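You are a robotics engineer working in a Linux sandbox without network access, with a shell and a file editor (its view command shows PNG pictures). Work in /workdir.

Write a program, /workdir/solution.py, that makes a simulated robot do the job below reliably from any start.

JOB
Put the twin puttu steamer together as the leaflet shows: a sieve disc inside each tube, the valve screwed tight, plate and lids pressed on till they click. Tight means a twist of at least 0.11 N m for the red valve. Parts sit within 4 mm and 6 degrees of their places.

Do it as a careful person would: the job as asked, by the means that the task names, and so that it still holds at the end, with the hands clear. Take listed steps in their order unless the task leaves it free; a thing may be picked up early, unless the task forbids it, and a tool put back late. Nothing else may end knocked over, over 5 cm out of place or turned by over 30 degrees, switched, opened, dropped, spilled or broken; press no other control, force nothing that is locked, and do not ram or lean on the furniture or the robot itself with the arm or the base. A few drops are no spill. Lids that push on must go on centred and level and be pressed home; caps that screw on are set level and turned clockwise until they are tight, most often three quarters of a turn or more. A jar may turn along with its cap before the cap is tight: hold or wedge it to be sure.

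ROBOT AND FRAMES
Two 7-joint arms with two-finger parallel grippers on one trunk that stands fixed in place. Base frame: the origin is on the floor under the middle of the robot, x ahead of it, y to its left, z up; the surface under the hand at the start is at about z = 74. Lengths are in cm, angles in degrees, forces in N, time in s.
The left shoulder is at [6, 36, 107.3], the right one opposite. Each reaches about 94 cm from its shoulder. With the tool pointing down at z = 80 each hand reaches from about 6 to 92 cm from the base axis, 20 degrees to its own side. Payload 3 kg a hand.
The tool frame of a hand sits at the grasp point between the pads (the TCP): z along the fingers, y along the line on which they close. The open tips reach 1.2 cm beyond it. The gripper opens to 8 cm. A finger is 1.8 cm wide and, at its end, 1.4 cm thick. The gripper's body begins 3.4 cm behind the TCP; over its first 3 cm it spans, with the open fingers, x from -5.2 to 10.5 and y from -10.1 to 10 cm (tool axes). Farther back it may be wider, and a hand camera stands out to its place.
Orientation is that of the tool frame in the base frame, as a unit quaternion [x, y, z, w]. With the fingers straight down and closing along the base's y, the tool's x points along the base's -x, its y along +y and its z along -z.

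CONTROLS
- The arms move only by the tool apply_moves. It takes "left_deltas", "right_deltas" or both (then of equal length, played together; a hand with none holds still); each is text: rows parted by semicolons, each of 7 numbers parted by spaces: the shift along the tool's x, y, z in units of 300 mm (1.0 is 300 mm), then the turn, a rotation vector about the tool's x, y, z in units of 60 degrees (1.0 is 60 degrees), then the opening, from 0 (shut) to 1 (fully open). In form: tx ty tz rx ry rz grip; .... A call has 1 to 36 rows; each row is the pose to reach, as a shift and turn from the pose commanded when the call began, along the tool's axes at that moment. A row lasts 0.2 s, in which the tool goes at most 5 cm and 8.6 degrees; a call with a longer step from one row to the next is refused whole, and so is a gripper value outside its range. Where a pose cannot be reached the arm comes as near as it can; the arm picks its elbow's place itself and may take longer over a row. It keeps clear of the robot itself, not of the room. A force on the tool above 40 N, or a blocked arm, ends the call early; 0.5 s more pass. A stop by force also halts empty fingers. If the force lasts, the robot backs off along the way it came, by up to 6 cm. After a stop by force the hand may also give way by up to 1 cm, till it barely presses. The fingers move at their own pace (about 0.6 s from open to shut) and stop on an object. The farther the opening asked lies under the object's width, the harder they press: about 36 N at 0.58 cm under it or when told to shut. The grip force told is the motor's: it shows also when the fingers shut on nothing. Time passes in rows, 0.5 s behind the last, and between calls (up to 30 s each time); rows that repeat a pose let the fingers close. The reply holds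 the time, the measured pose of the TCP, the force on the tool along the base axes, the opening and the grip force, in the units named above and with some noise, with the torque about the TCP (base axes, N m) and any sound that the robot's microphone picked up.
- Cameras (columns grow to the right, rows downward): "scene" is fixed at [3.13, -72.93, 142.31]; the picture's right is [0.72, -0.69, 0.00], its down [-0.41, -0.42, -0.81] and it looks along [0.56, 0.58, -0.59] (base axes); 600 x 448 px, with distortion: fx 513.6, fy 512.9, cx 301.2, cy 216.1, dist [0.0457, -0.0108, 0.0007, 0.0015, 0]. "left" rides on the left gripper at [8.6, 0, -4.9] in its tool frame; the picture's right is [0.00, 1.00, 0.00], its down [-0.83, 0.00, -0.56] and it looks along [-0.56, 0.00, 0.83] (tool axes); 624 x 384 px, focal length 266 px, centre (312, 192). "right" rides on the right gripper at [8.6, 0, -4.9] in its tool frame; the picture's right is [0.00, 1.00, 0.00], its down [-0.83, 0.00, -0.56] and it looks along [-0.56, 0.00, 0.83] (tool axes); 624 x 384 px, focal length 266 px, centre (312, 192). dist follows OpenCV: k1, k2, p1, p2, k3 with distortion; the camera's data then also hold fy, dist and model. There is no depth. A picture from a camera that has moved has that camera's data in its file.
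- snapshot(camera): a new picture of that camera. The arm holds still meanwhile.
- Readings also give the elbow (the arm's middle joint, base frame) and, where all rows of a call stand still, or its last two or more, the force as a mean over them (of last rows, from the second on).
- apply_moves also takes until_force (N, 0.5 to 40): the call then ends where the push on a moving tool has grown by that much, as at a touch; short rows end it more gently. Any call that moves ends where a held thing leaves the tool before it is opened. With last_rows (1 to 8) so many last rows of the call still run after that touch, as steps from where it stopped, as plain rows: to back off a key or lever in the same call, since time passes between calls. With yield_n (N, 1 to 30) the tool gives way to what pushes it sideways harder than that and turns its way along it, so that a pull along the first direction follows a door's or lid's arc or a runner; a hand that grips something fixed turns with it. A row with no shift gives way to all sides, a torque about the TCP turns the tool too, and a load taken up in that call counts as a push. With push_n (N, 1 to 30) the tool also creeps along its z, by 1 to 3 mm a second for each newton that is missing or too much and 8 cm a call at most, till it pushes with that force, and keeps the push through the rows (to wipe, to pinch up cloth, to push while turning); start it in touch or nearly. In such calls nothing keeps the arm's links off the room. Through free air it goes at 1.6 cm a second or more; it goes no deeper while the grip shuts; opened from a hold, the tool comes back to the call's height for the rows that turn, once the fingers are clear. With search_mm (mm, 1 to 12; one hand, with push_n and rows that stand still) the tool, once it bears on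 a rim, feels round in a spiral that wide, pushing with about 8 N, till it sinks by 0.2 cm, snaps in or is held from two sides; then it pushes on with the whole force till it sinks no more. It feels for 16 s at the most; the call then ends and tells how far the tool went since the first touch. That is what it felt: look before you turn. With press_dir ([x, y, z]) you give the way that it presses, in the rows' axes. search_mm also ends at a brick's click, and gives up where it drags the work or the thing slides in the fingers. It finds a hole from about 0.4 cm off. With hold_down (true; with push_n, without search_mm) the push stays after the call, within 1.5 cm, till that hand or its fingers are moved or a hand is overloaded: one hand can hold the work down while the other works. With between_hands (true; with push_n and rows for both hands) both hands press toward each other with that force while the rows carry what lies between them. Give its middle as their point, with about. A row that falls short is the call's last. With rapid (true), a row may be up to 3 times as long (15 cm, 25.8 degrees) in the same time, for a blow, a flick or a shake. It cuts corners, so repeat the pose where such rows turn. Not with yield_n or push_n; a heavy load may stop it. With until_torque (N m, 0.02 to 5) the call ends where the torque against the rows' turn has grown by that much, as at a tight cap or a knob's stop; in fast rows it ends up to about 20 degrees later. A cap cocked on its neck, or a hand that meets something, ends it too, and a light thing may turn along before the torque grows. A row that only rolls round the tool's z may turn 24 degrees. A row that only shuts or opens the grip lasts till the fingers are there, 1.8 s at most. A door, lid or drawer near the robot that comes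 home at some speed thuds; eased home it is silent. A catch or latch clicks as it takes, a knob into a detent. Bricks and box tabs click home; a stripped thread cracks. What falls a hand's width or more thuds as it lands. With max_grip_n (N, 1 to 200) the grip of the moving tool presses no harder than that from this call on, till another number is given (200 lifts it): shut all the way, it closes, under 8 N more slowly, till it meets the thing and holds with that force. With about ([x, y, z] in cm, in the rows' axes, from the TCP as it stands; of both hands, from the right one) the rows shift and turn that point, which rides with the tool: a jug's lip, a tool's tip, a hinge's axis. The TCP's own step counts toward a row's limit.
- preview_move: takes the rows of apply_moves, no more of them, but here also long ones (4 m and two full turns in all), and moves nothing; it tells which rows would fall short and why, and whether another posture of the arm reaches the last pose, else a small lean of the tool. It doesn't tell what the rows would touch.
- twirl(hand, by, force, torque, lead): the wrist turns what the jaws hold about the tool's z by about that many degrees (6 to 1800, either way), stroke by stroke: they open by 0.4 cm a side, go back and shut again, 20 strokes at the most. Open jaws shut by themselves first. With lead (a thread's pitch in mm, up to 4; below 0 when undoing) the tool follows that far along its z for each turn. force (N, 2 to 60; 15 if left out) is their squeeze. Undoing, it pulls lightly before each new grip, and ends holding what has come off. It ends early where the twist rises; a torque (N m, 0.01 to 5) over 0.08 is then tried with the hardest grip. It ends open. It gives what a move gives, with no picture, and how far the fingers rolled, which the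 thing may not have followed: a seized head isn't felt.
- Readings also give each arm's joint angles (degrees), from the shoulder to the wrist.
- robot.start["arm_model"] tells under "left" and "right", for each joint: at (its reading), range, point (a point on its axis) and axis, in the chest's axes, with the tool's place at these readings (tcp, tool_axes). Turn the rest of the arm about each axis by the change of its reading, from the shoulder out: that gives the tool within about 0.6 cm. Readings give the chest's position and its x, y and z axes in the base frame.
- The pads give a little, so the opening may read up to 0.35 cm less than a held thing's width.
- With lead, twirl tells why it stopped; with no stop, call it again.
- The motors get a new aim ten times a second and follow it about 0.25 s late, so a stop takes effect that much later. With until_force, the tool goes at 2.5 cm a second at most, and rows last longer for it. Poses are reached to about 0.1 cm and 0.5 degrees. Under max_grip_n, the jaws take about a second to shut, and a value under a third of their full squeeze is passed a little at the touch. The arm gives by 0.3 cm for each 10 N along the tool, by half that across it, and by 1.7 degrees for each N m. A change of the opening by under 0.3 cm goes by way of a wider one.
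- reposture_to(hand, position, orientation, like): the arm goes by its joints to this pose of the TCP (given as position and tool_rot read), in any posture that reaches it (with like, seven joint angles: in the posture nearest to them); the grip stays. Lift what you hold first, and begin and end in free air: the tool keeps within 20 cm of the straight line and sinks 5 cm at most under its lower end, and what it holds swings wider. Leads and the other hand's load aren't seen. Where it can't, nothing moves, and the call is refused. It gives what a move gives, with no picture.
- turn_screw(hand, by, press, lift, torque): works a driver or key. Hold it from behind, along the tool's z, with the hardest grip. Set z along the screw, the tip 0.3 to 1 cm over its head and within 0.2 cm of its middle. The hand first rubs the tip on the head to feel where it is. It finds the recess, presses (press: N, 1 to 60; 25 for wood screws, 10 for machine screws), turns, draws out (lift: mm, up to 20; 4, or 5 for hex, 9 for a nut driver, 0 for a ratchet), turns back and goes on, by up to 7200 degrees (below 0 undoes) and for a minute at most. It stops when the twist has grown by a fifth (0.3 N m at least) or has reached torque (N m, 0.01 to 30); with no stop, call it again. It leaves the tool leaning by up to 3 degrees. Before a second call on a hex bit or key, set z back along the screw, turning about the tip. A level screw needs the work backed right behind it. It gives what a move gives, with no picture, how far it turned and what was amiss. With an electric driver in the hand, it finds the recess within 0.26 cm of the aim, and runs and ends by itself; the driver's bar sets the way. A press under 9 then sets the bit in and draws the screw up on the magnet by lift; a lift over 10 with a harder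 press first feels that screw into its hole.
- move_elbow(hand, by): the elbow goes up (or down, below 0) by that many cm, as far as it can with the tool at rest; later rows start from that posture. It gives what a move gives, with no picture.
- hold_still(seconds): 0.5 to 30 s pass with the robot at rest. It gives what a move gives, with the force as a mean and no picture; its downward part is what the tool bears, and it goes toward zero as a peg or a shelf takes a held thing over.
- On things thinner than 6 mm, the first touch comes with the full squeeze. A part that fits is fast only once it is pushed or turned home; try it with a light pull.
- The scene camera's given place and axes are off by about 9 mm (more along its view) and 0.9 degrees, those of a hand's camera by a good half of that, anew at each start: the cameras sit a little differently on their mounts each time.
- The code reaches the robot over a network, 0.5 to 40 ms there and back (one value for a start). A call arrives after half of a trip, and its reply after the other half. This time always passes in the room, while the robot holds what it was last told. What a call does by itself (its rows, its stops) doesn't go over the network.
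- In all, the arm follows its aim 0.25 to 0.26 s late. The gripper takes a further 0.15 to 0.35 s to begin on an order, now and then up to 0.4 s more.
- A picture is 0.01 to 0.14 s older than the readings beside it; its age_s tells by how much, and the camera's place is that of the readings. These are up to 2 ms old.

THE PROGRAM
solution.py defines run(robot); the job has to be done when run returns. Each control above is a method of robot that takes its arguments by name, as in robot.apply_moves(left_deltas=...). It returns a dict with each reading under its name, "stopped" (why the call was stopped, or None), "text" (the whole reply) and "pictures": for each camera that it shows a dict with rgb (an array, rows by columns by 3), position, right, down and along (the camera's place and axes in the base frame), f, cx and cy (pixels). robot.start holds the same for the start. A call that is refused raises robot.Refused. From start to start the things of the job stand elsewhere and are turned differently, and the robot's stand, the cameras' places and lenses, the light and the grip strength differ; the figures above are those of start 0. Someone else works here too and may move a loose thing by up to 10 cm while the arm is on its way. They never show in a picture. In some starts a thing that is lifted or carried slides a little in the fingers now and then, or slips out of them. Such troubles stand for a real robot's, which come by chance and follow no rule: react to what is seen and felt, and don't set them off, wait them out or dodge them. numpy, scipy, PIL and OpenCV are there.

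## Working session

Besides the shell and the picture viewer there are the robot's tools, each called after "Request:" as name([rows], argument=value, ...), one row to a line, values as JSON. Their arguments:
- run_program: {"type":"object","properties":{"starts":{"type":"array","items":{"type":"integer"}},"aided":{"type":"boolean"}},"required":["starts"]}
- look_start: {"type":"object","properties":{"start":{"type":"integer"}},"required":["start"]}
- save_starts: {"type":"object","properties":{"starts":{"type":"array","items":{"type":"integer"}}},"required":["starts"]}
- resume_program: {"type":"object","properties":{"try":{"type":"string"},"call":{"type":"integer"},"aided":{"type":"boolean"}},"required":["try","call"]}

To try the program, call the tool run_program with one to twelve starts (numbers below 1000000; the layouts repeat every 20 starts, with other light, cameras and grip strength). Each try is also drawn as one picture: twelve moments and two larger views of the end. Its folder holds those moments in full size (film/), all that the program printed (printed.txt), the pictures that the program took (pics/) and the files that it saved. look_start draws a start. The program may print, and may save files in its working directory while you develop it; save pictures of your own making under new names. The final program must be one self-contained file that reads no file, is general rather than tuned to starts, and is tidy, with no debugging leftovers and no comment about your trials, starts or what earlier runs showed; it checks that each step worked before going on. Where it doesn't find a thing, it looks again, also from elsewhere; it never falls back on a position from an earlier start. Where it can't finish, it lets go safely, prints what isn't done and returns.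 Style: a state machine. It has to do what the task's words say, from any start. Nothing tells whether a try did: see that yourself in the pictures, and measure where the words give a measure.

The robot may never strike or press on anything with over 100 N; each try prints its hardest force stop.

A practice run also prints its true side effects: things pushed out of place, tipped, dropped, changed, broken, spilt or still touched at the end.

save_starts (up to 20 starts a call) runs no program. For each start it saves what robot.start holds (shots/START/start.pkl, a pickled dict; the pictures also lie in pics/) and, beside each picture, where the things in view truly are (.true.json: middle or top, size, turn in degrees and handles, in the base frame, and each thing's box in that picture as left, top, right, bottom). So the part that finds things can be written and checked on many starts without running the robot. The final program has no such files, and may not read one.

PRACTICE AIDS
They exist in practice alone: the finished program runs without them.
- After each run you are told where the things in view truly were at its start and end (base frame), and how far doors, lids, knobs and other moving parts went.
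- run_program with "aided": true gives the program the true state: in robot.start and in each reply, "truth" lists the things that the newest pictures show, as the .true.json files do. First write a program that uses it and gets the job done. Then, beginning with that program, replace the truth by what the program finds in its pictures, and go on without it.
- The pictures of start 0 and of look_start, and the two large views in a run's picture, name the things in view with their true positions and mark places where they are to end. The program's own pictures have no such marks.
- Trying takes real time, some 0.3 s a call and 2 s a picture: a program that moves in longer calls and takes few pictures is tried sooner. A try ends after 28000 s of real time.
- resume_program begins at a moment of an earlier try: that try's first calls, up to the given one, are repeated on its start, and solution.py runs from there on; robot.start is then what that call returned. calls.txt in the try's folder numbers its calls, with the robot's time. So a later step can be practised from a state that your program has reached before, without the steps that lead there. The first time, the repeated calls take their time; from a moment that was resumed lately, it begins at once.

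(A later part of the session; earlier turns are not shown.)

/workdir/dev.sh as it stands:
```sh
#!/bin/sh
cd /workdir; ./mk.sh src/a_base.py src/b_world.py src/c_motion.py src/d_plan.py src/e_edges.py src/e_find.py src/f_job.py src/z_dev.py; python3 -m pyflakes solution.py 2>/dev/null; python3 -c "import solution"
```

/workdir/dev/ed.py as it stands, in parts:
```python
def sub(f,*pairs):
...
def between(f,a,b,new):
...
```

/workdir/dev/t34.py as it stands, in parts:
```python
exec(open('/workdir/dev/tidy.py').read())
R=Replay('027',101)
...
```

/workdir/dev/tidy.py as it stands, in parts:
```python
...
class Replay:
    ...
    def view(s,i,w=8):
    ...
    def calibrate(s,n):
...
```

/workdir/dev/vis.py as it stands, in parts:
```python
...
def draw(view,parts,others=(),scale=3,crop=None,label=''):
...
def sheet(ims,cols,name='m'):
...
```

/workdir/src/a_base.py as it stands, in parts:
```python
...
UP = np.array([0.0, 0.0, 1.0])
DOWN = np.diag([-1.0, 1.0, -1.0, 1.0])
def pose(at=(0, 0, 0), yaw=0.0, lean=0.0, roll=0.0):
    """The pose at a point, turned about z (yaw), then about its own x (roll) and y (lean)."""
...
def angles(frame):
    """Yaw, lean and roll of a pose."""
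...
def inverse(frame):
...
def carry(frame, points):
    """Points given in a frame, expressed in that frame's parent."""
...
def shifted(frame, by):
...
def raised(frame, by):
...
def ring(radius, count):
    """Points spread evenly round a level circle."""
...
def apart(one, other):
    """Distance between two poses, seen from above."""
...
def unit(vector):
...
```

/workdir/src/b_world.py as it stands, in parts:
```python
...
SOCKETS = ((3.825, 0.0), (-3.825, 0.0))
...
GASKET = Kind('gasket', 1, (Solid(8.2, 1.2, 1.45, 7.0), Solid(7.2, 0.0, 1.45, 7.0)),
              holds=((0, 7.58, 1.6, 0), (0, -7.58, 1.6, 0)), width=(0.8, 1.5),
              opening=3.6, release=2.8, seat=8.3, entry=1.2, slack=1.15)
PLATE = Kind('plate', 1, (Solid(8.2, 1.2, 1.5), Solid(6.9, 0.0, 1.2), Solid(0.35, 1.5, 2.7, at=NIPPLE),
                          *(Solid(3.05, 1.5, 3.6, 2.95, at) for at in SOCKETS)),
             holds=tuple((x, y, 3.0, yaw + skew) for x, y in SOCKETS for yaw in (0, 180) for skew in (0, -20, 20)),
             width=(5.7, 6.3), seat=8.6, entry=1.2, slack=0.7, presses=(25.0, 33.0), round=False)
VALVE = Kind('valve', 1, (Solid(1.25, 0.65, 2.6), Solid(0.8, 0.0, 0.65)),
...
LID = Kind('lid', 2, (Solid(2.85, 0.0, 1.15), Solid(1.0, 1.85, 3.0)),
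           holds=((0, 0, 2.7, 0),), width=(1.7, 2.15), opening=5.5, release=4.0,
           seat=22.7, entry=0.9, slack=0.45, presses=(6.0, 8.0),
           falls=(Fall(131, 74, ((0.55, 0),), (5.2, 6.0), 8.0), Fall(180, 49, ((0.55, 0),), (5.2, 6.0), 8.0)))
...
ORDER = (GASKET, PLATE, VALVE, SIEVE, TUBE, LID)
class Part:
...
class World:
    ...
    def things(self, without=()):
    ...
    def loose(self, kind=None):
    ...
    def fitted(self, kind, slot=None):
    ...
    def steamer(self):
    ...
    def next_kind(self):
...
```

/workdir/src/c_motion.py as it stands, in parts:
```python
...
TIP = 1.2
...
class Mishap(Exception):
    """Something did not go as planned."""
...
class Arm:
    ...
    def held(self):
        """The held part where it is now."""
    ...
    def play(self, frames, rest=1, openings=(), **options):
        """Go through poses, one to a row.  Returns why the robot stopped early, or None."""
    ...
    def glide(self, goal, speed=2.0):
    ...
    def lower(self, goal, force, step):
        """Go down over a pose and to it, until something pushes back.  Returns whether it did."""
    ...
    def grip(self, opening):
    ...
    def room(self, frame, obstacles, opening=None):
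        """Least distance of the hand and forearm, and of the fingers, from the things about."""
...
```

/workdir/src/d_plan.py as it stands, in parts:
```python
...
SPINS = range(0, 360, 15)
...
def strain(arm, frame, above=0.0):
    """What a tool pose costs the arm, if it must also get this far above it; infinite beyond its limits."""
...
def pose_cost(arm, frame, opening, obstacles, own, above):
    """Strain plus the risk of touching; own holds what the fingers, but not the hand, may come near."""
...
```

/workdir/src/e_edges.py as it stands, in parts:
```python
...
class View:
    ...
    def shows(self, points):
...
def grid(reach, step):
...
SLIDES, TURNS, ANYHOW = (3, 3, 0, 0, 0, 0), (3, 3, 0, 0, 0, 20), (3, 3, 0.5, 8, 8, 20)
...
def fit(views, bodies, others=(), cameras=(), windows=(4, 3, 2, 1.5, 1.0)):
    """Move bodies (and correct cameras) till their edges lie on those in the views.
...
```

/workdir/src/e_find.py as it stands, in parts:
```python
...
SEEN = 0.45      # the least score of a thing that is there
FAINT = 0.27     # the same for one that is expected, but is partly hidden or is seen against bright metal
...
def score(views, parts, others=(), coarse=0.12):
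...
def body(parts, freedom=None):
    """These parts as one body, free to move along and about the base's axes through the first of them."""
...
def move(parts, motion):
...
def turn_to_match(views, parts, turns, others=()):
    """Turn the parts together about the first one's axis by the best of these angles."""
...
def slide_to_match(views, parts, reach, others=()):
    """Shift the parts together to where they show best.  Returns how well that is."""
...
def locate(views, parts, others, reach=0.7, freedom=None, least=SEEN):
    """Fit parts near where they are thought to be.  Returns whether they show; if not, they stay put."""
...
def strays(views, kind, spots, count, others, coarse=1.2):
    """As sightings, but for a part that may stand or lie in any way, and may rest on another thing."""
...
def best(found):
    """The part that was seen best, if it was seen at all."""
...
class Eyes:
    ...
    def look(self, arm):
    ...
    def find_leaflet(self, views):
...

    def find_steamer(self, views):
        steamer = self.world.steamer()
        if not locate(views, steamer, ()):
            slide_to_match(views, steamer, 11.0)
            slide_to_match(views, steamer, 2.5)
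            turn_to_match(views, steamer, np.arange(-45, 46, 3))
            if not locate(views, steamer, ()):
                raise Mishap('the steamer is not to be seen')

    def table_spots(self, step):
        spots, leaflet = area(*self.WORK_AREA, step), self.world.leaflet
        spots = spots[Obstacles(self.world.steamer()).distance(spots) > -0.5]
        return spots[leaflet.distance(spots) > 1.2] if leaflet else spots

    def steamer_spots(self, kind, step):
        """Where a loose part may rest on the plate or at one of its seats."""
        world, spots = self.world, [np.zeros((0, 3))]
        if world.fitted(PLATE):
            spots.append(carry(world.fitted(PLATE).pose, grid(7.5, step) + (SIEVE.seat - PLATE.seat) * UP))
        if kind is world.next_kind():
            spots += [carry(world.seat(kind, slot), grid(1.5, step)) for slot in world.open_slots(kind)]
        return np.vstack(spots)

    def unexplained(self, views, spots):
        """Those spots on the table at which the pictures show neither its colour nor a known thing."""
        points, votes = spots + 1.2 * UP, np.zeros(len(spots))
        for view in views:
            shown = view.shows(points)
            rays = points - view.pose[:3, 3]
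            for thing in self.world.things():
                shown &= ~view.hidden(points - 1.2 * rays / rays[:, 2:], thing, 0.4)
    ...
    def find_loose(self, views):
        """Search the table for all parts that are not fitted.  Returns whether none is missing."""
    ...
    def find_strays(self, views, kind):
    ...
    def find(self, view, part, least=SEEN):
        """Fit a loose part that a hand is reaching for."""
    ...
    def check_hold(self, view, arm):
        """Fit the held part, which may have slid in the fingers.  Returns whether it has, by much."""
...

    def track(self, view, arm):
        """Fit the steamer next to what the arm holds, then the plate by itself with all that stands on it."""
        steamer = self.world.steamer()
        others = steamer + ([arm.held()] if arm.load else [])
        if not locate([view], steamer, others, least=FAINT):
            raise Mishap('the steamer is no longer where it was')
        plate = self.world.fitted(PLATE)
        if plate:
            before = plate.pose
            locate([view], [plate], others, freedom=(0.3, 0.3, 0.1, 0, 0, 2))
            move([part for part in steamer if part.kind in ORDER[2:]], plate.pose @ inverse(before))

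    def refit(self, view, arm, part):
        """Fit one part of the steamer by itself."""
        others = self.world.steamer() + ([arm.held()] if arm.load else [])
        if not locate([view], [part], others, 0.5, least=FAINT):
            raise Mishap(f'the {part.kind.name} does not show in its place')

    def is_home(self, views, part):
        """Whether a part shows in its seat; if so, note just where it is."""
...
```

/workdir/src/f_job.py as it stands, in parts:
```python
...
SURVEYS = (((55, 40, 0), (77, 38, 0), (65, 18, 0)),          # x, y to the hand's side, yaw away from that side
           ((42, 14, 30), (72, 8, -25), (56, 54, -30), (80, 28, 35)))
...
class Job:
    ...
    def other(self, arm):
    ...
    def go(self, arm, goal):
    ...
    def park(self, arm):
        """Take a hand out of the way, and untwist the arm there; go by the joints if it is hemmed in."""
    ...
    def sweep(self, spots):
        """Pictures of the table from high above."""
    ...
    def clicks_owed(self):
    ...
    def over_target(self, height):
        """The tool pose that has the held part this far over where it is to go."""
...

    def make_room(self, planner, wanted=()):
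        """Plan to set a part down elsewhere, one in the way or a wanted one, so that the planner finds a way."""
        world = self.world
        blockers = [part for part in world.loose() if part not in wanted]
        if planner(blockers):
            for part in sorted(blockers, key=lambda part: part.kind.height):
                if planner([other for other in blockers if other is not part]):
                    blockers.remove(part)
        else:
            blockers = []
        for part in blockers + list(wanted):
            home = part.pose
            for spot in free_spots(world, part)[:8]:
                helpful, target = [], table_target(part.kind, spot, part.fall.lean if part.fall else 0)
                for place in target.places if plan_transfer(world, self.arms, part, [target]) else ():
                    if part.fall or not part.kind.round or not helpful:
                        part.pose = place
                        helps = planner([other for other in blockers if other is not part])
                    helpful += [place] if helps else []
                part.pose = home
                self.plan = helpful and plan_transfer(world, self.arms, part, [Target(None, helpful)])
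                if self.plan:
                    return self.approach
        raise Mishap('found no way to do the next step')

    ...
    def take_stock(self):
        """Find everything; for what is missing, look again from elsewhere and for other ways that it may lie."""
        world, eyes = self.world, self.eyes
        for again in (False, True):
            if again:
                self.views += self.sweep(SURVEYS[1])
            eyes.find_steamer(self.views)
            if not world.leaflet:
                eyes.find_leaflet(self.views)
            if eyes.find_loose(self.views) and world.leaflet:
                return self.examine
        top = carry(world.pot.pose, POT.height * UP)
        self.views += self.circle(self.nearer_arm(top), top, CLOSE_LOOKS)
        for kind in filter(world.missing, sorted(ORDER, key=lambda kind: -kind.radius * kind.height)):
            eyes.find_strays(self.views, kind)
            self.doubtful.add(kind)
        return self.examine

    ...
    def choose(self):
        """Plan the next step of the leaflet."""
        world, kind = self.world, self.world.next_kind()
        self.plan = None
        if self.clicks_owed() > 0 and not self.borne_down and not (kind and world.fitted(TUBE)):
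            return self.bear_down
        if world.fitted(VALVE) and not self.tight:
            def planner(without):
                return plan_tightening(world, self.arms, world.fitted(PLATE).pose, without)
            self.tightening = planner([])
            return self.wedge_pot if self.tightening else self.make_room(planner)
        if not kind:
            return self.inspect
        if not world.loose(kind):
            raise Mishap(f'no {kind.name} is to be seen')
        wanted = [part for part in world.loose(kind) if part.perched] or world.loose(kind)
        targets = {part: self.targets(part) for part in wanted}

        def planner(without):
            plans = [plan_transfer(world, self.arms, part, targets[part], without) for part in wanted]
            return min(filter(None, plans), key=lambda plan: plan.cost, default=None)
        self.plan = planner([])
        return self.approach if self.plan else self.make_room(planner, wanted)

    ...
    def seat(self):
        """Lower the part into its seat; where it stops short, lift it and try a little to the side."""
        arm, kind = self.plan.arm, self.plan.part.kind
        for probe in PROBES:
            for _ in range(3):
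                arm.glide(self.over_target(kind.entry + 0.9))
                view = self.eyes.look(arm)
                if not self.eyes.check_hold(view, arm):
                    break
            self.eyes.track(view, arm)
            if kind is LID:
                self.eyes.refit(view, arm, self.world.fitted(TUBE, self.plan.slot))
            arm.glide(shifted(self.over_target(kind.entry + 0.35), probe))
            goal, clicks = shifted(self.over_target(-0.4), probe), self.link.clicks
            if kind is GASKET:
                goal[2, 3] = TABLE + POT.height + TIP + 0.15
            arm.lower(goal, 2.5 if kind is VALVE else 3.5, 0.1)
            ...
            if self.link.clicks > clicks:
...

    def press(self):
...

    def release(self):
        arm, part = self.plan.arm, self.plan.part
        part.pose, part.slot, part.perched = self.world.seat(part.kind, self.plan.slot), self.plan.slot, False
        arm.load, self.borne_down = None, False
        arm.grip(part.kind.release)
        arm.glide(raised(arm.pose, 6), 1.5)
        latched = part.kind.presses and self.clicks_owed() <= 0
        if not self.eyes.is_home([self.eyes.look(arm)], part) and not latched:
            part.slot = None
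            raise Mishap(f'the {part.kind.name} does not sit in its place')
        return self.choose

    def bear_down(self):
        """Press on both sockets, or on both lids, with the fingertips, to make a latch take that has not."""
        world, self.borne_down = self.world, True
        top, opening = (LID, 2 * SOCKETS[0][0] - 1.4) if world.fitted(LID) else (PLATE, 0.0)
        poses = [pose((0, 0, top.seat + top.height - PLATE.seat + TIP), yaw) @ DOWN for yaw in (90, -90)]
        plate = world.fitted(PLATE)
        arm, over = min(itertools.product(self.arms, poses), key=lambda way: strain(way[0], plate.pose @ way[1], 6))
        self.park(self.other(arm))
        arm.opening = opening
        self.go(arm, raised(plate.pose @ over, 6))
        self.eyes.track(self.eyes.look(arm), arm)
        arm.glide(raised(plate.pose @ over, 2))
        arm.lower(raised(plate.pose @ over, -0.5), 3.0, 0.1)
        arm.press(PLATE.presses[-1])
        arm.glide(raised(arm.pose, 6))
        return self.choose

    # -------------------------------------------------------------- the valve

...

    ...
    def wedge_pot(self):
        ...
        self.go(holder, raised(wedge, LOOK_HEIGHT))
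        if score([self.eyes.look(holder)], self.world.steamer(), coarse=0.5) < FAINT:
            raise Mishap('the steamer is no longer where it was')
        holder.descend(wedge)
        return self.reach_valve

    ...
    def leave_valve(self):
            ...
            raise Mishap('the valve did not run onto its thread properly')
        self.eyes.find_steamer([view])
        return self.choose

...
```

View /workdir/view/m.png

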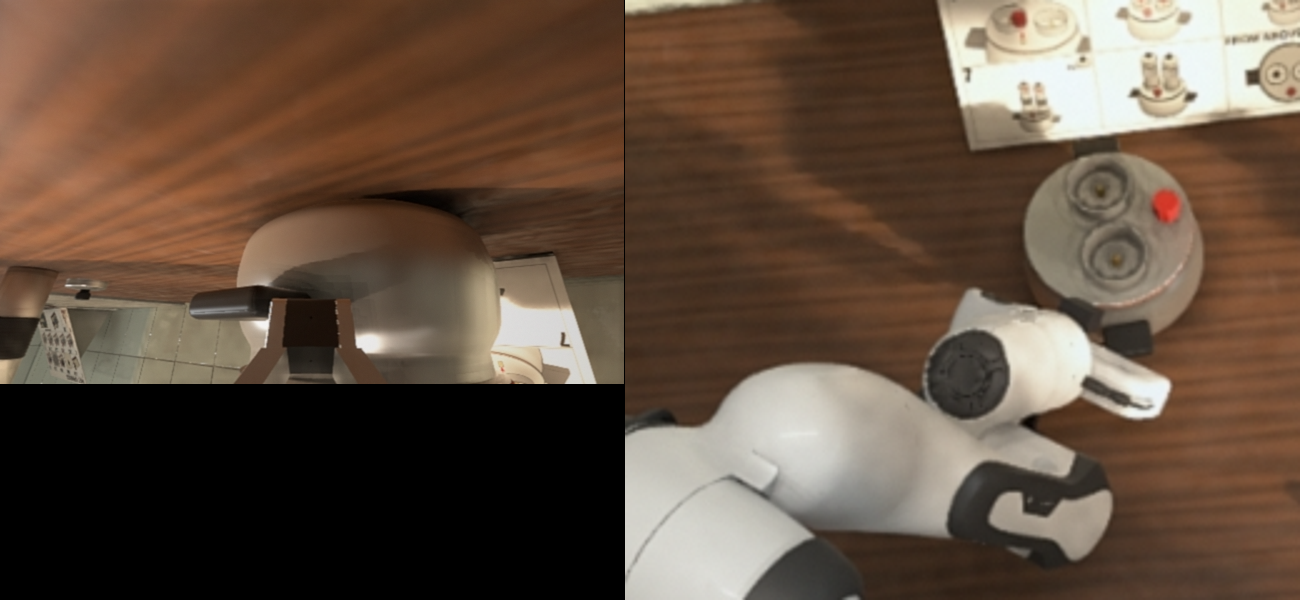

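```bash
cd /workdir; cat > dev/t35.py <<'E'
exec(open('/workdir/dev/tidy.py').read())
R=Replay('027',101); R.calibrate(8); w=R.world; E=R.eyes; print(w.pot.pose[:3,3],angles(w.pot.pose))
g=Part(GASKET,w.seat(GASKET,0)); g.slot=0; w.parts.append(g)
p=Part(PLATE,pose((38.6,-4.6,74),90)); w.parts.append(p)
E.find(R.view(63,8),p); E.find(R.view(65,8),p); v=R.view(70,6); E.find(v,p,FAINT); print(p.pose[:3,3],angles(v.tool@DOWN))
class A: pass
a=A(); a.load=p; a.taken=v.tool; a.hold=inverse(v.tool)@p.pose; a.held=lambda: Part(PLATE,a.pose@a.hold); print(a.hold[:3,3])
ims=[draw(v,[p],[],1,label='70')]
for i in (73,75,80,84,89,93,98):
    v=R.view(i,6); a.pose=v.tool; E.check_hold(v,a); E.track(v,a); print(i,np.round(w.pot.pose[:2,3],2),np.round(angles(w.pot.pose)[0],1),np.round(a.held().pose[:3,3],2),np.round(angles(a.held().pose),1),np.round(angles(v.tool@DOWN),1))
    ims.append(draw(v,[w.pot,g,a.held()],[],1,label=str(i)))
sheet([ims[k] for k in (0,1,2,3,5,7)],2)
E
python3 dev/t35.py; sed -n 56,90p runs/027_start101/calls.txt | tr '\n' ';'
```

```text
   calibrated [0.62 0.71 0.78 0.7  0.71 0.69 0.71 0.66] [ 0.16 -0.46  0.2   0.11 -0.47  0.17] [-0.06 -0.46  0.72 -0.33 -0.19 -0.08]
[65.7817031  -4.49768746 74.        ] [ 4.47977633  0.         -0.        ]
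   locate ['plate'] 1 score 0.73 [-0.02 -0.02  0.  ] turn 0.1 
   locate ['plate'] 1 score 0.62 [-0.01 -0.    0.  ] turn 0.1 
   locate ['plate'] 1 score 0.69 [-0.02 -0.06  0.  ] turn 0.0 
[38.55377255 -4.6924062  74.        ] [90.14633817  0.0129625  -0.10668273]
[-3.77948845  0.06930953  2.9671355 ]
   hold plate was 0.47
      SLID score 0.64 [ 0.03 -0.01 -0.02] [ 0.2  0.7 -0. ]
   locate ['pot', 'gasket'] 2 score 0.85 [0.03 0.08 0.  ] turn 0.3 
73 [65.81 -4.42] 4.8 [65.9  -4.37 87.8 ] [ 5.5  0.7 -0.4] [ 5.5  0.1 -0.3]
   hold plate was 0.68
   locate ['pot', 'gasket'] 2 score 0.75 [0.03 0.07 0.  ] turn 0.3 
75 [65.83 -4.36] 5.1 [65.84 -4.23 84.67] [5.4 0.3 0.5] [ 5.5 -0.4  0.6]
   hold plate was 0.68
   locate ['pot', 'gasket'] 2 score 0.63 [0.06 0.12 0.  ] turn 0.5 
80 [65.89 -4.23] 5.7 [65.83 -4.25 84.6 ] [5.9 0.7 0. ] [6.  0.1 0.1]
   hold plate was 0.68
   locate ['pot', 'gasket'] 2 score 0.69 [-0.   -0.05 -0.  ] turn 0.6 
84 [65.89 -4.28] 5.1 [66.01 -4.19 84.71] [5.9 0.2 0.2] [ 6.  -0.4  0.3]
   hold plate was 0.69
   locate ['pot', 'gasket'] 2 score 0.66 [ 0.01  0.07 -0.  ] turn 0.0 
89 [65.9  -4.21] 5.1 [65.84 -4.12 84.68] [5.5 0.4 0.2] [ 5.5 -0.3  0.3]
   hold plate was 0.67
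   locate ['pot', 'gasket'] 2 score 0.66 [-0.01  0.01 -0.  ] turn 0.1 
93 [65.89 -4.19] 5.0 [65.92 -4.06 84.64] [5.5 0.2 0.1] [ 5.5 -0.5  0.2]
   hold plate was 0.68
   locate ['pot', 'gasket'] 2 score 0.70 [-0.03  0.   -0.  ] turn 0.1 
98 [65.86 -4.19] 5.2 [65.88 -4.1  84.59] [5.5 0.6 0.1] [ 5.5 -0.   0.2]
56 109.5 s snapshot;57 115.8 s apply_moves;58 115.8 s snapshot;59 117.6 s apply_moves;60 117.6 s snapshot;61 118.6 s apply_moves;62 121.1 s apply_moves;63 122.4 s apply_moves;64 122.4 s snapshot;65 123.4 s apply_moves;66 126.1 s apply_moves;67 127.4 s apply_moves;68 127.4 s snapshot;69 128.4 s apply_moves;70 130.4 s apply_moves;71 131.7 s apply_moves;72 131.7 s snapshot;73 132.7 s apply_moves;74 134.4 s apply_moves;75 135.7 s apply_moves;76 135.7 s snapshot;77 136.7 s apply_moves;78 139.5 s apply_moves;79 140.8 s apply_moves;80 140.8 s snapshot;81 141.8 s apply_moves;82 144.9 s apply_moves;83 151.2 s apply_moves;84 152.7 s apply_moves;85 154.6 s apply_moves;86 154.6 s snapshot;87 159.9 s apply_moves;88 165.9 s apply_moves;89 165.9 s snapshot;90 167.6 s apply_moves;
```

View /workdir/view/m.png

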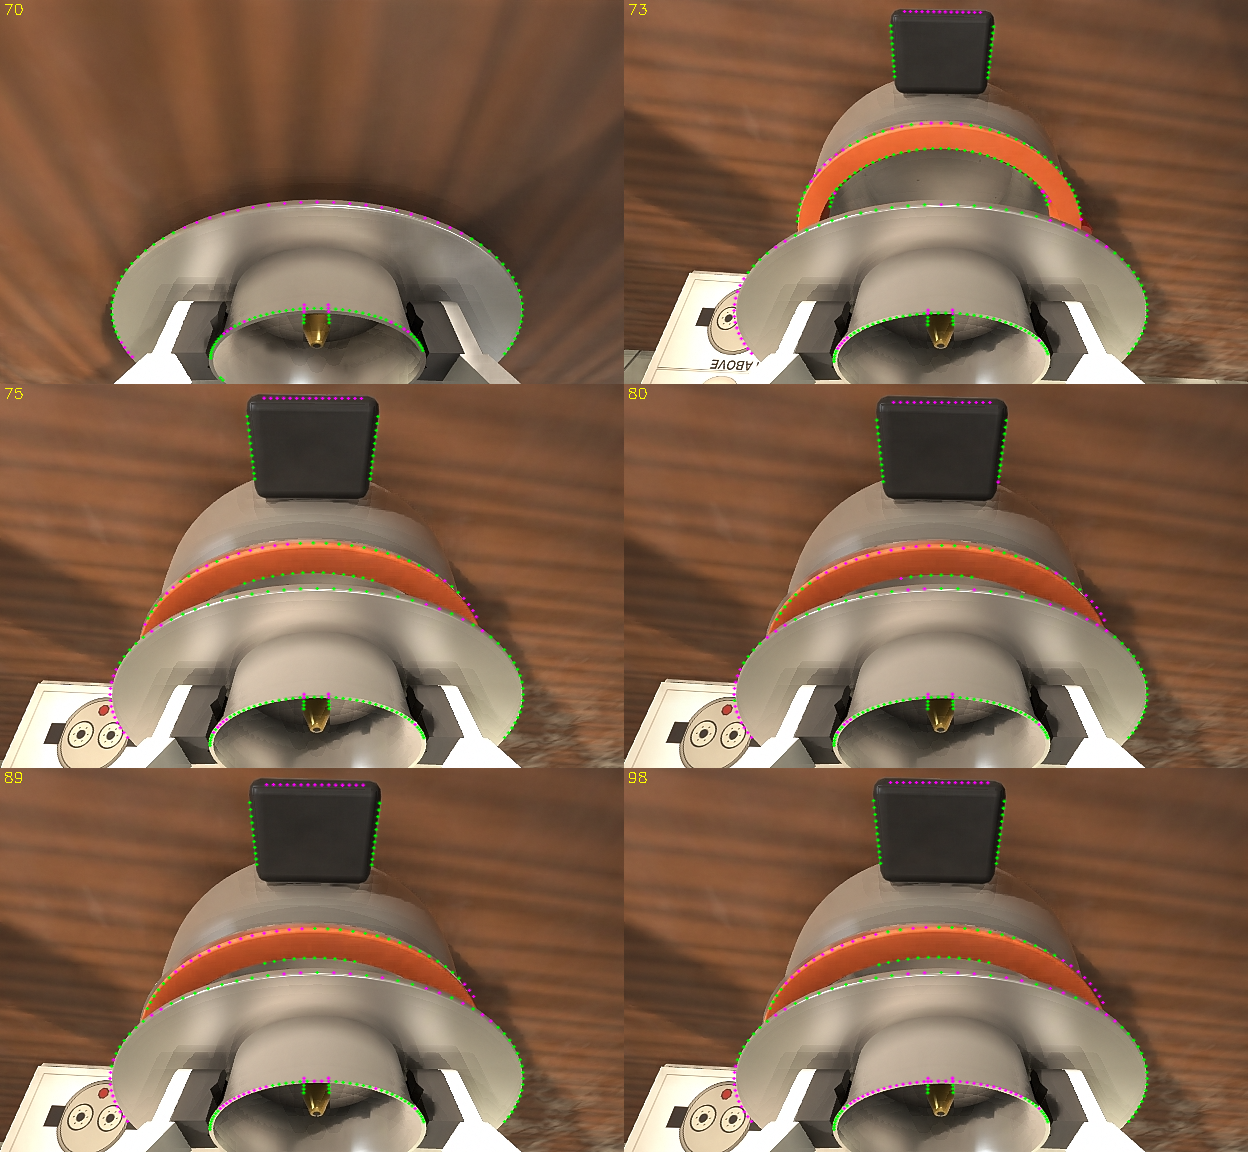

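```bash
cd /workdir; for d in runs/01[4-9]* runs/02[56]*; do [ -f $d/out.txt ] && grep -A3 "seat plate" $d/out.txt | grep -E "seat plate|press|heard" | sed "s/^\[[0-9]* [0-9]*s\] *//" | tr -s ' ' | tr '\n' '|' | cut -c1-230 | sed "s/^/${d:5} /"; done 2>/dev/null | sed 's/seat plate//g; s/True off//g' | head -70
```

```text
015_start0  touched True short 0.20 []|heard snap|press 22.0 ['snap'] short 0.00|
016_start20  touched True short 0.18 []|heard snap|press 22.0 ['snap'] short 0.00|
016_start21  touched True short 0.17 []|heard snap|press 22.0 ['snap'] short 0.04|
016_start22  touched True short 0.20 []|heard snap|press 22.0 ['snap'] short 0.03|
016_start29  touched True short 0.44 []|press 22.0 [] short 0.06|heard snap|
016_start33  touched True short 0.18 []|heard snap|press 22.0 ['snap'] short 0.06|
016_start39  touched True short 0.17 []|heard snap|press 22.0 ['snap'] short 0.04|
017_start40   [-0.05 -0. 0.15] [0.1, 0.1, 0.4]|heard snap|press 22.0 ['snap'] [ 0.07 -0.06 0.01]|
017_start45   [-0.02 -0.07 0.45] [0.8, 0.1, -2.2]|heard snap|press 22.0 ['snap'] [ 0.01 -0.1 0.02]|
018_start46   [0.07 0.04 0.14] [-0.9, 0.5, 0.0]|heard snap|press 22.0 ['snap'] [0.02 0.03 0.03]|
018_start47   [ 0.08 -0.1 0.66] [-0.2, 0.0, -1.2]|press 22.0 [] [ 0.07 -0.05 0.03]|heard snap|press 30.0 ['snap'] [ 0.05 0.01 -0.04]|
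018_start48   [-0. 0.05 0.61] [0.2, 1.0, -1.4]|press 22.0 [] [ 0.06 -0.04 0.06]|heard snap|press 30.0 ['snap'] [ 0.11 -0.09 -0.05]|
018_start49   [ 0.01 -0.03 0.18] [0.7, 0.1, 0.2]|heard snap|press 22.0 ['snap'] [0.15 0.07 0.04]|
018_start50   [-0. -0.03 0.19] [0.6, 0.1, -1.7]|heard snap|press 22.0 ['snap'] [ 0.07 -0.03 0.03]|
018_start51   [ 0.01 -0.06 0.13] [0.5, -0.2, -1.2]|heard snap|press 22.0 ['snap'] [ 0.04 -0.08 -0. ]|
018_start52   [ 0.03 -0.1 0.13] [1.0, 0.8, 0.5]|heard snap|press 22.0 ['snap'] [-0.04 -0.14 0.02]|
018_start54   [0.01 0.02 0.16] [-1.5, -0.6, 0.2]|heard snap|press 22.0 ['snap'] [0.02 0.02 0.01]|
018_start55   [-0.05 -0.06 0.42] [-0.6, -0.2, -1.4]|heard snap|press 22.0 ['snap'] [-0.01 -0.06 0. ]|
018_start56   [ 0.07 -0.01 0.39] [-0.1, -0.9, -2.4]|heard snap|press 22.0 ['snap'] [ 0.06 -0.03 0.03]|
019_start50   [-0.04 0.07 0.13] [-0.1, 0.2, -0.1]|heard snap|press 25.0 1 [-0.03 0.12 0.02] [-0.5, 0.4, 1.3]|
019_start56   [0.08 0.02 0.14] [0.4, 0.0, -0.1]|heard snap|press 25.0 1 [ 0.05 0.04 -0.01] [0.0, 0.1, 0.7]|
019_start57   [-0.02 0.02 0.1 ] [0.7, 0.0, 1.0]|heard snap|press 25.0 1 [ 0. 0.07 -0.03] [-0.1, 0.0, 1.3]|
019_start58   [0.08 0.08 0.13] [-0.2, 0.4, -1.6]|heard snap|press 25.0 1 [ 0.06 0.03 -0.01] [0.5, 0.8, 1.0]|
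025_start62   [0.1 0.01 0.15] [-0.9, 0.4, -1.9]|heard snap|press 25.0 1 [ 0.09 -0.02 0. ] [0.1, -0.2, -0.6]|
025_start64   [0.05 0.06 0.17] [0.3, 0.1, -1.0]|heard snap|press 25.0 1 [0.08 0. 0.02] [-0.7, -0.1, 0.8]|
025_start67   [-0. -0.02 0.16] [-0.4, 0.2, -0.1]|heard snap|press 25.0 1 [-0.04 0. -0. ] [-0.2, -0.2, 0.7]|
025_start71   [-0.1 -0.02 0.09] [0.1, 0.1, -1.2]|heard snap|press 25.0 1 [-0.05 -0.03 -0.14] [1.5, -0.7, -1.8]|
025_start73   [ 0.14 -0.02 0.15] [-0.8, 0.5, -0.2]|heard snap|press 25.0 1 [ 0.11 -0.02 0.02] [0.0, -0.7, 1.0]|
025_start75   [-0.04 -0.05 0.21] [0.9, 0.6, -0.8]|heard snap|press 25.0 1 [-0.01 -0.05 -0.03] [2.1, 1.0, -0.6]|
026_start77   [ 0.03 -0.01 0.12] [0.2, -0.2, -0.6]|heard snap|press 25.0 1 [ 0.04 0.03 -0.02] [-0.9, 0.7, 0.6]|
026_start78   [-0.03 -0. 0.56] [-0.1, 1.0, -2.0]|heard snap|press 25.0 1 [-0.01 0.06 0.01] [0.4, -0.4, -0.1]|
026_start79   [0.01 0.07 0.52] [0.1, 0.5, -1.4]|heard snap|press 25.0 1 [ 0.02 -0.02 0.06] [-0.7, 0.8, 0.6]|
026_start80   [ 0.02 -0.08 0.45] [0.9, -0.3, -1.5]|heard snap|press 25.0 1 [ 0.03 -0.05 0.07] [0.3, 0.1, 0.8]|
026_start81   [0.04 0.13 0.16] [0.9, -1.0, -1.6]|heard snap|press 25.0 1 [0.09 0.09 0.02] [-1.1, 1.2, 1.1]|
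026_start83   [0.1 0.05 0.55] [0.2, 0.4, -1.7]|heard snap|press 25.0 1 [0.01 0.05 0.01] [-0.3, 0.9, 2.0]|
026_start85   [-0.04 -0.04 0.48] [-0.5, 0.2, -1.4]|heard snap|press 25.0 1 [-0.04 -0.07 0.01] [-0.8, -0.5, -0.3]|
```

```bash
cd /workdir; cat > dev/t36.py <<'E'
exec(open('/workdir/dev/tidy.py').read())
R=Replay('027',101); R.calibrate(8); w=R.world; E=R.eyes
w.pot.pose=pose((65.86,-4.19,74),5.2)
g=Part(GASKET,w.seat(GASKET,0)); g.slot=0; w.parts.append(g)
p=Part(PLATE,w.seat(PLATE,0)); p.slot=0; w.parts.append(p); ims=[]
for i,o in ((105,8),(109,5.5),(119,2.4),(131,0),(139,8),(141,8),(152,0)):
    v=R.view(i,o); ims.append(draw(v,w.steamer(),[],1,label=str(i)))
    fit([v],[body(w.steamer(),SLIDES)]); fit([v],[body([p],(0,0,0,0,0,10))],w.steamer()); turn_to_match([v],[w.pot],np.arange(-10,11),w.steamer()); fit([v],[body([w.pot],(0,0,0,0,0,10))],w.steamer())
    print(i,np.round(w.pot.pose[:2,3],2),np.round(angles(w.pot.pose)[0],1),np.round(angles(p.pose)[0],1), score([v],[w.pot],w.steamer()))
sheet(ims[:4],2)
E
python3 dev/t36.py; python3 - <<'E'
import pickle,glob,numpy as np
for d in sorted(glob.glob('/workdir/runs/0*')):
    try: L=pickle.load(open(d+'/log.pkl','rb'))
    except Exception: continue
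    S=[e for e in L if isinstance(e,dict) and e.get('name')=='snapshot' and e['r'].get('truth') and e.get('plan')]
    get=lambda e,n:[t for t in e['r']['truth'] if t['name']==n]
    a=[e for e in S if e['state']=='bring' and e['plan'][0]=='plate' and get(e,'puttu pot')]; b=[e for e in S if e['state']=='release' and e['plan'][0]=='plate' and get(e,'puttu pot')]
    c=[e for e in S if get(e,'puttu pot') and get(e,'socket plate')]
    if a and b:
        p,q=get(a[0],'puttu pot')[0],get(b[0],'puttu pot')[0]
        print(d[14:],np.round(np.subtract(q['centre'],p['centre'])[:2],2),'pot turn %.1f'%(q['yaw']-p['yaw']),'rel %.1f'%((get(b[0],'socket plate')[0]['yaw']-q['yaw']+90)%180-90),'end %.1f'%((get(c[-1],'socket plate')[0]['yaw']-get(c[-1],'puttu pot')[0]['yaw']+90)%180-90),end=' | ')
E
```

```text
   calibrated [0.62 0.71 0.78 0.7  0.71 0.69 0.71 0.66] [ 0.16 -0.46  0.2   0.11 -0.47  0.17] [-0.06 -0.46  0.72 -0.33 -0.19 -0.08]
105 [66.07 -4.19] 2.7 5.8 0.469490475124783
109 [66.02 -4.43] 12.2 5.8 0.17314294262495028
119 [66.07 -4.15] 22.9 5.7 0.0014931725190635138
131 [65.94 -4.21] 12.9 5.6 0.11467343479471681
139 [66.   -4.18] 4.7 3.8 0.4857020483364272
141 [65.98 -4.25] 2.5 5.4 0.619258277071306
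152 [66.03 -4.22] 1.2 5.3 0.18221371132155917
015_start0 [-0.1 -0.1] pot turn 0.0 rel 0.0 end 0.0 | 016_start20 [0. 0.] pot turn 0.0 rel 0.0 end 0.0 | 016_start21 [0.1 0. ] pot turn 0.0 rel 0.0 end 0.0 | 016_start22 [0.1 0. ] pot turn 0.0 rel -1.0 end 0.0 | 016_start29 [0. 0.] pot turn 0.0 rel 1.0 end 0.0 | 016_start33 [0. 0.] pot turn 0.0 rel 0.0 end 0.0 | 016_start39 [0. 0.] pot turn 0.0 rel 0.0 end 0.0 | 017_start40 [ 0.1 -0.1] pot turn 0.0 rel 0.0 end -1.0 | 017_start45 [ 0.  -0.1] pot turn -1.0 rel 1.0 end 1.0 | 018_start46 [ 0.  -0.1] pot turn 0.0 rel 0.0 end 1.0 | 018_start47 [ 0.  -0.1] pot turn 0.0 rel 0.0 end 0.0 | 018_start48 [ 0.  -0.3] pot turn 0.0 rel 0.0 end 0.0 | 018_start49 [-0.1  0. ] pot turn 0.0 rel 0.0 end 0.0 | 018_start50 [0. 0.] pot turn 0.0 rel 0.0 end 0.0 | 018_start51 [0. 0.] pot turn 0.0 rel 1.0 end 1.0 | 018_start52 [-0.2 -0.1] pot turn 0.0 rel 0.0 end 0.0 | 018_start54 [0. 0.] pot turn 0.0 rel 0.0 end 0.0 | 018_start55 [-0.1  0.1] pot turn 0.0 rel 0.0 end 0.0 | 018_start56 [ 0.  -0.1] pot turn 0.0 rel 0.0 end 0.0 | 019_start50 [0.  0.2] pot turn 0.0 rel 0.0 end -1.0 | 019_start56 [-0.1  0.1] pot turn 0.0 rel 0.0 end 0.0 | 019_start57 [0. 0.] pot turn 0.0 rel -1.0 end -1.0 | 019_start58 [0. 0.] pot turn 0.0 rel 0.0 end 0.0 | 025_start62 [0.1 0.1] pot turn 1.0 rel -1.0 end -1.0 | 025_start64 [0.2 0. ] pot turn 0.0 rel 1.0 end 1.0 | 025_start67 [-0.1 -0.1] pot turn 0.0 rel -1.0 end -2.0 | 025_start71 [-0.1  0. ] pot turn 0.0 rel 1.0 end 0.0 | 025_start73 [0. 0.] pot turn 0.0 rel -1.0 end -1.0 | 025_start75 [-0.1  0. ] pot turn 0.0 rel 0.0 end -1.0 | 026_start77 [0. 0.] pot turn 0.0 rel -1.0 end -1.0 | 026_start78 [-0.1  0. ] pot turn 1.0 rel -1.0 end -1.0 | 026_start79 [-0.1 -0.2] pot turn 0.0 rel 0.0 end 0.0 | 026_start80 [-0.1 -0.1] pot turn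 0.0 rel 0.0 end 0.0 | 026_start81 [0. 0.] pot turn 0.0 rel 0.0 end 0.0 | 026_start83 [0.1 0.1] pot turn 0.0 rel 0.0 end 0.0 | 026_start85 [-0.1 -0.1] pot turn -1.0 rel 1.0 end 1.0 | 
```

View /workdir/view/m.png

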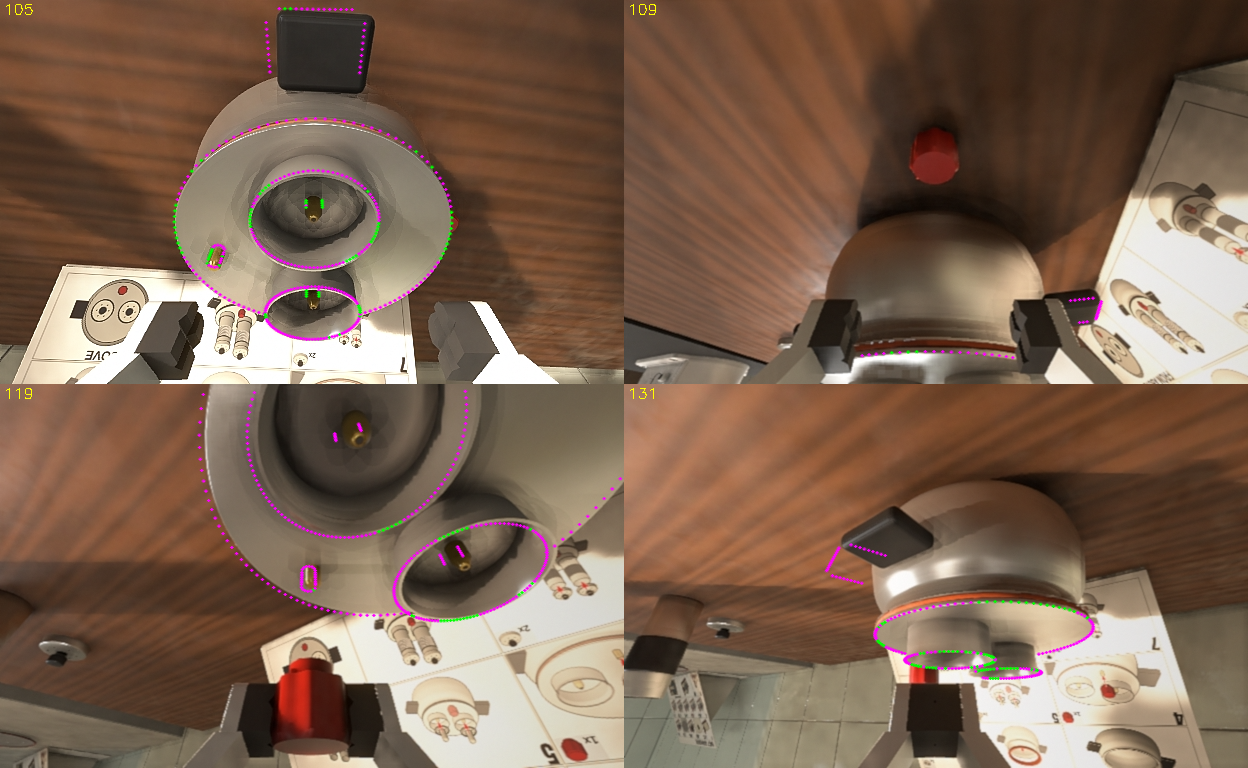

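```bash
cd /workdir; cp -r src src_027; cat dev/ed.py; cat dev/x_drop.py; python3 - <<'E'
import sys; sys.path.insert(0,'dev')
from ed import sub, between
sub('src/b_world.py', ("entry=1.2, slack=0.7, presses", "entry=1.2, slack=0.95, presses"))
between('src/e_find.py', "    def find_steamer(self, views):", "    def table_spots", '''    def find_steamer(self, views):
        """Fit the steamer where it was, else under a part that lies on it, else nearby.  Returns whether it shows."""
        steamer, kind = self.world.steamer(), self.world.next_kind()
        if self.fit_steamer(views):
            return True
        cover = kind in (GASKET, PLATE) and best(strays(views, kind, self.steamer_spots(kind, 0.7), 1, ()))
        if cover:
            self.fit_steamer(views, [cover], FAINT)
            return True
        slide_to_match(views, steamer, 11.0)
        slide_to_match(views, steamer, 2.5)
        turn_to_match(views, steamer, np.arange(-45, 46, 3))
        return self.fit_steamer(views)

    def fit_steamer(self, views, others=(), least=SEEN):
        """Fit the steamer as a whole, then the plate with all that stands on it.  Returns whether it shows."""
        steamer, plate = self.world.steamer(), self.world.fitted(PLATE)
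        others = [*steamer, *others]
        seen = locate(views, steamer, others, least=least)
        if seen and plate:
            before = plate.pose
            locate(views, [plate], others, freedom=(0.3, 0.3, 0.1, 0, 0, 2))
            move([part for part in steamer if part.kind in ORDER[2:]], plate.pose @ inverse(before))
        return seen

    def find_handles(self, views):
        """The pot may have turned under the plate."""
        fit(views, [body([self.world.pot], (0, 0, 0, 0, 0, 3))], self.world.steamer(), windows=(6, 4, 3, 2, 1.5))

''')
between('src/e_find.py', "    def track(self, view, arm):", "    def refit", '''    def track(self, view, arm):
        """Fit the steamer next to what the arm holds."""
        if not self.fit_steamer([view], [arm.held()] if arm.load else [], FAINT):
            raise Mishap('the steamer is no longer where it was')

''')
sub('src/e_find.py', ("grid(1.5, step)) for slot", "grid(max(1.5, kind.radius / 2), step)) for slot"))
between('src/f_job.py', "        for again in (False, True):", "        top = carry(world.pot.pose", '''        for again in (False, True):
            if again:
                self.views += self.sweep(SURVEYS[1])
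            if eyes.find_steamer(self.views):
                eyes.find_handles(self.views)
                if not world.leaflet:
                    eyes.find_leaflet(self.views)
                if eyes.find_loose(self.views) and world.leaflet:
                    return self.examine
            elif again:
                raise Mishap('the steamer is not to be seen')
''')
sub('src/f_job.py',
 ("        self.eyes.find_steamer([view])\n        return self.choose", "        return self.choose if self.eyes.find_steamer([view]) else self.survey"),
 ("        wanted = [part for part in world.loose(kind) if part.perched] or world.loose(kind)\n",
  "        wanted = [part for part in world.loose(kind) if part.perched] or world.loose(kind)\n        if kind is GASKET and apart(wanted[0].pose, world.pot.pose) < 0.7:\n            return self.nudge_gasket\n"),
 ("                arm.glide(self.over_target(kind.entry + 0.9))\n", "                arm.glide(self.over_target(kind.entry + (4 if kind is GASKET else 0.9)))\n"),
)
between('src/f_job.py', "    def release(self):", "    # -------------------------------------------------------------- the valve", '''    def release(self):
        arm, part = self.plan.arm, self.plan.part
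        arm.load, self.borne_down = None, False
        arm.grip(part.kind.release)
        return self.confirm(arm, part, self.plan.slot)

    def nudge_gasket(self):
        """Push a gasket that has caught on the pot's rim inward and down at its high side."""
        gasket = self.world.loose(GASKET)[0]
        top = max(carry(gasket.pose, ring(GASKET.holds[0][1], 36) + GASKET.height * UP), key=lambda point: point[2])
        way = (self.world.pot.middle - gasket.middle) * (1, 1, 0)
        arm = self.touch([pose(top + TIP * UP, yaw) @ DOWN for yaw in SPINS], 0.0)
        steps = np.arange(0, np.linalg.norm(way) + 0.2, 0.03)
        arm.play([shifted(arm.pose, step * unit(way)) for step in steps], rest=8, push_n=5)
        return self.confirm(arm, gasket, 0)

    def bear_down(self):
        """Press on both sockets, or on both lids, with the fingertips, to make a latch take that has not."""
        world, self.borne_down = self.world, True
        kind, opening = (LID, 2 * SOCKETS[0][0] - 1.4) if world.fitted(LID) else (PLATE, 0.0)
        top = world.fitted(PLATE).pose @ pose((0, 0, kind.seat + kind.height - PLATE.seat + TIP))
        arm = self.touch([top @ pose(yaw=yaw) @ DOWN for yaw in (90, -90)], opening)
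        arm.press(PLATE.presses[-1])
        arm.glide(raised(arm.pose, 6))
        return self.choose

''')
sub('src/f_job.py', ("    def make_room(self, planner, wanted=()):", '''    def touch(self, frames, opening):
        """Set the fingertips on the steamer in the easiest of these tool poses.  Returns the arm that does it."""
        obstacles = self.world.obstacles()
        arm, frame = min(itertools.product(self.arms, frames),
                         key=lambda way: pose_cost(way[0], raised(way[1], 0.6), opening, obstacles, obstacles, 6))
        if strain(arm, frame) == math.inf or arm.room(frame, obstacles)[0] < 0.4:
            raise Mishap('found no way to press on the steamer')
        self.park(self.other(arm))
        arm.opening = opening
        self.go(arm, raised(frame, 6))
        self.check_steamer(arm)
        arm.glide(raised(frame, 1.5))
        arm.lower(raised(frame, -1.0), 3.0, 0.1)
        return arm

    def check_steamer(self, arm):
        parts = self.world.things([part for part in self.world.loose() if not part.perched])
        if score([self.eyes.look(arm)], parts, coarse=0.5) < FAINT:
            raise Mishap('the steamer is no longer where it was')

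    def confirm(self, arm, part, slot):
        """Draw the hand back and check that the part sits in this seat."""
        part.pose, part.slot, part.perched = self.world.seat(part.kind, slot), slot, False
        arm.glide(raised(arm.pose, 6), 1.5)
        latched = part.kind.presses and self.clicks_owed() <= 0
        if not self.eyes.is_home([self.eyes.look(arm)], part) and not latched:
            part.slot = None
            raise Mishap(f'the {part.kind.name} does not sit in its place')
        return self.choose

    def make_room(self, planner, wanted=()):'''),
 ("""        if score([self.eyes.look(holder)], self.world.steamer(), coarse=0.5) < FAINT:
            raise Mishap('the steamer is no longer where it was')
""", "        self.check_steamer(holder)\n"))
E
./dev.sh
cat > dev/t37.py <<'E'
exec(open('/workdir/dev/tidy.py').read())
R=Replay('027',103); R.calibrate(7); w=R.world; E=R.eyes; w.pot.pose=shifted(w.pot.pose,(-.03,-.23,0))
V=[R.view(i) for i in (63,65,68,70,72,75)]
t=time.time(); print(E.find_steamer(V),w.pot.pose[:3,3],angles(w.pot.pose)); E.find_handles(V); print(angles(w.pot.pose)); E.find_leaflet(V); print(E.find_loose(V)); E.find_strays(V,GASKET); print(time.time()-t)
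E
python3 dev/t37.py
```

```text
def sub(f,*pairs):
    s=open(f).read()
    for a,b in pairs:
        assert a in s,(f,a)
        s=s.replace(a,b)
    open(f,'w').write(s)
def between(f,a,b,new):
    s=open(f).read(); i=s.index(a); j=s.index(b,i) if b else len(s); open(f,'w').write(s[:i]+new+s[j:])
_Job = Job
class Job(_Job):
    """dev: drop some parts first"""
    todo = None; STOP = False
    def choose(self):
        if self.todo is None:
            self.rng = np.random.default_rng(int(abs(self.link.robot.start['pictures']['scene']['position'][0] * 1000)))
            self.drops = [DROPS[i] for i in sorted(self.rng.choice(4, 2, replace=False, p=(.35, .2, .35, .1)))]; self.todo = [p for k in self.drops for p in self.world.loose(k)[:1]]; self.dropping = True
        while self.todo:
            part = self.todo.pop(0)
            part = next((p for p in self.world.loose(part.kind) if not p.fall), None)
            self.plan = part and plan_transfer(self.world, self.arms, part, [Target(None, [part.pose @ pose(yaw=s) for s in SPINS])])
            if self.plan: return self.approach
        if self.dropping:
            self.dropping = False; self.doubtful |= set(self.drops); self.withdraw()
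            if self.STOP:
                self.sweep(SURVEYS[0]); T = []
                self.sweep(SURVEYS[1])
                for p in self.world.loose():
                    if p.kind in DROPS:
                        self.circle(self.nearer_arm(p.middle), p.middle, CLOSE_LOOKS)
                return None
            return self.survey
        return _Job.choose(self)
    def set_down(self):
        if not self.dropping: return _Job.set_down(self)
        arm, part = self.plan.arm, self.plan.part
        spots = [s for s in free_spots(self.world, part) if 35 > s[1] * arm.side > -5 and 48 < s[0] < 70]; spot = spots[0] if spots else part.middle
        for lean in (self.rng.uniform(70, 85), 70, 60):
            ways = [pose((*spot[:2], TABLE + (16 if part.kind is TUBE else 13)), yaw, s * lean) @ DOWN for yaw in range(-90, 91, 15) for s in (1, -1)]
            f = min(ways, key=lambda f: strain(arm, f))
            if strain(arm, f) < 8: break
        up = max(f[2, 3], arm.clear_height(f, self.world.obstacles([part])))
        self.go(arm, at_height(f, up)); print('DROP', part.kind.name, np.round(arm.pose[:3, 3]), np.round(angles(f @ DOWN)))
        at = arm.held().middle; arm.load = None; arm.grip(8); arm.glide(raised(arm.pose, 8))
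        part.pose = pose((*at[:2], TABLE)); self.park(arm)
        return self.choose
DROPS = (TUBE, LID, SIEVE, VALVE)
   calibrated [0.75 0.78 0.74 0.72 0.71 0.77 0.78] [ 0.22  0.39  0.51 -0.18 -0.21 -0.15] [-0.24  0.59  0.31  0.08  0.46 -0.16]
   locate ['pot'] 1 score 0.31 [ 0.1   0.23 -0.  ] turn 0.7 
   locate ['pot'] 1 score 0.45 [-0.06  0.26 -0.  ] turn 0.2 
True [69.38221782 12.56821102 74.        ] [78.99679015 -0.         -0.        ]
[79.01494432 -0.         -0.        ]
    lid 0.90 [ 52.  -33.8  75.5] tilt 0  False
    lid 0.89 [ 51.2 -23.9  75.5] tilt 0  False
    tube 0.76 [ 64.4 -17.4  80.8] tilt 0  False
    sieve 0.76 [51.2 20.7 75.8] tilt 0  False
    valve 0.75 [68.4 33.1 75.3] tilt 0  False
    sieve 0.73 [83.5 43.9 75.8] tilt 0  False
    tube 0.73 [ 76.5 -28.   80.8] tilt 0  False
    plate 0.68 [53.3 38.6 75.8] tilt 0  False
    plate 0.68 [53.3 38.6 75.8] tilt 0  True
    sieve 0.36 [ 50.7 -23.4  75.8] tilt 0  True
False
    gasket 0.78 [69.4 12.4 83.5] tilt 3 perched False
    gasket 0.78 [69.4 12.4 83.5] tilt 3 perched True
    gasket 0.78 [69.4 12.4 83.5] tilt 3 perched True
    gasket 0.77 [69.4 12.4 83.5] tilt 3 perched True
    gasket 0.77 [69.4 12.4 83.5] tilt 3 perched True
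    gasket 0.62 [69.5 12.4 83. ] tilt 0  True
14.410135269165039
```

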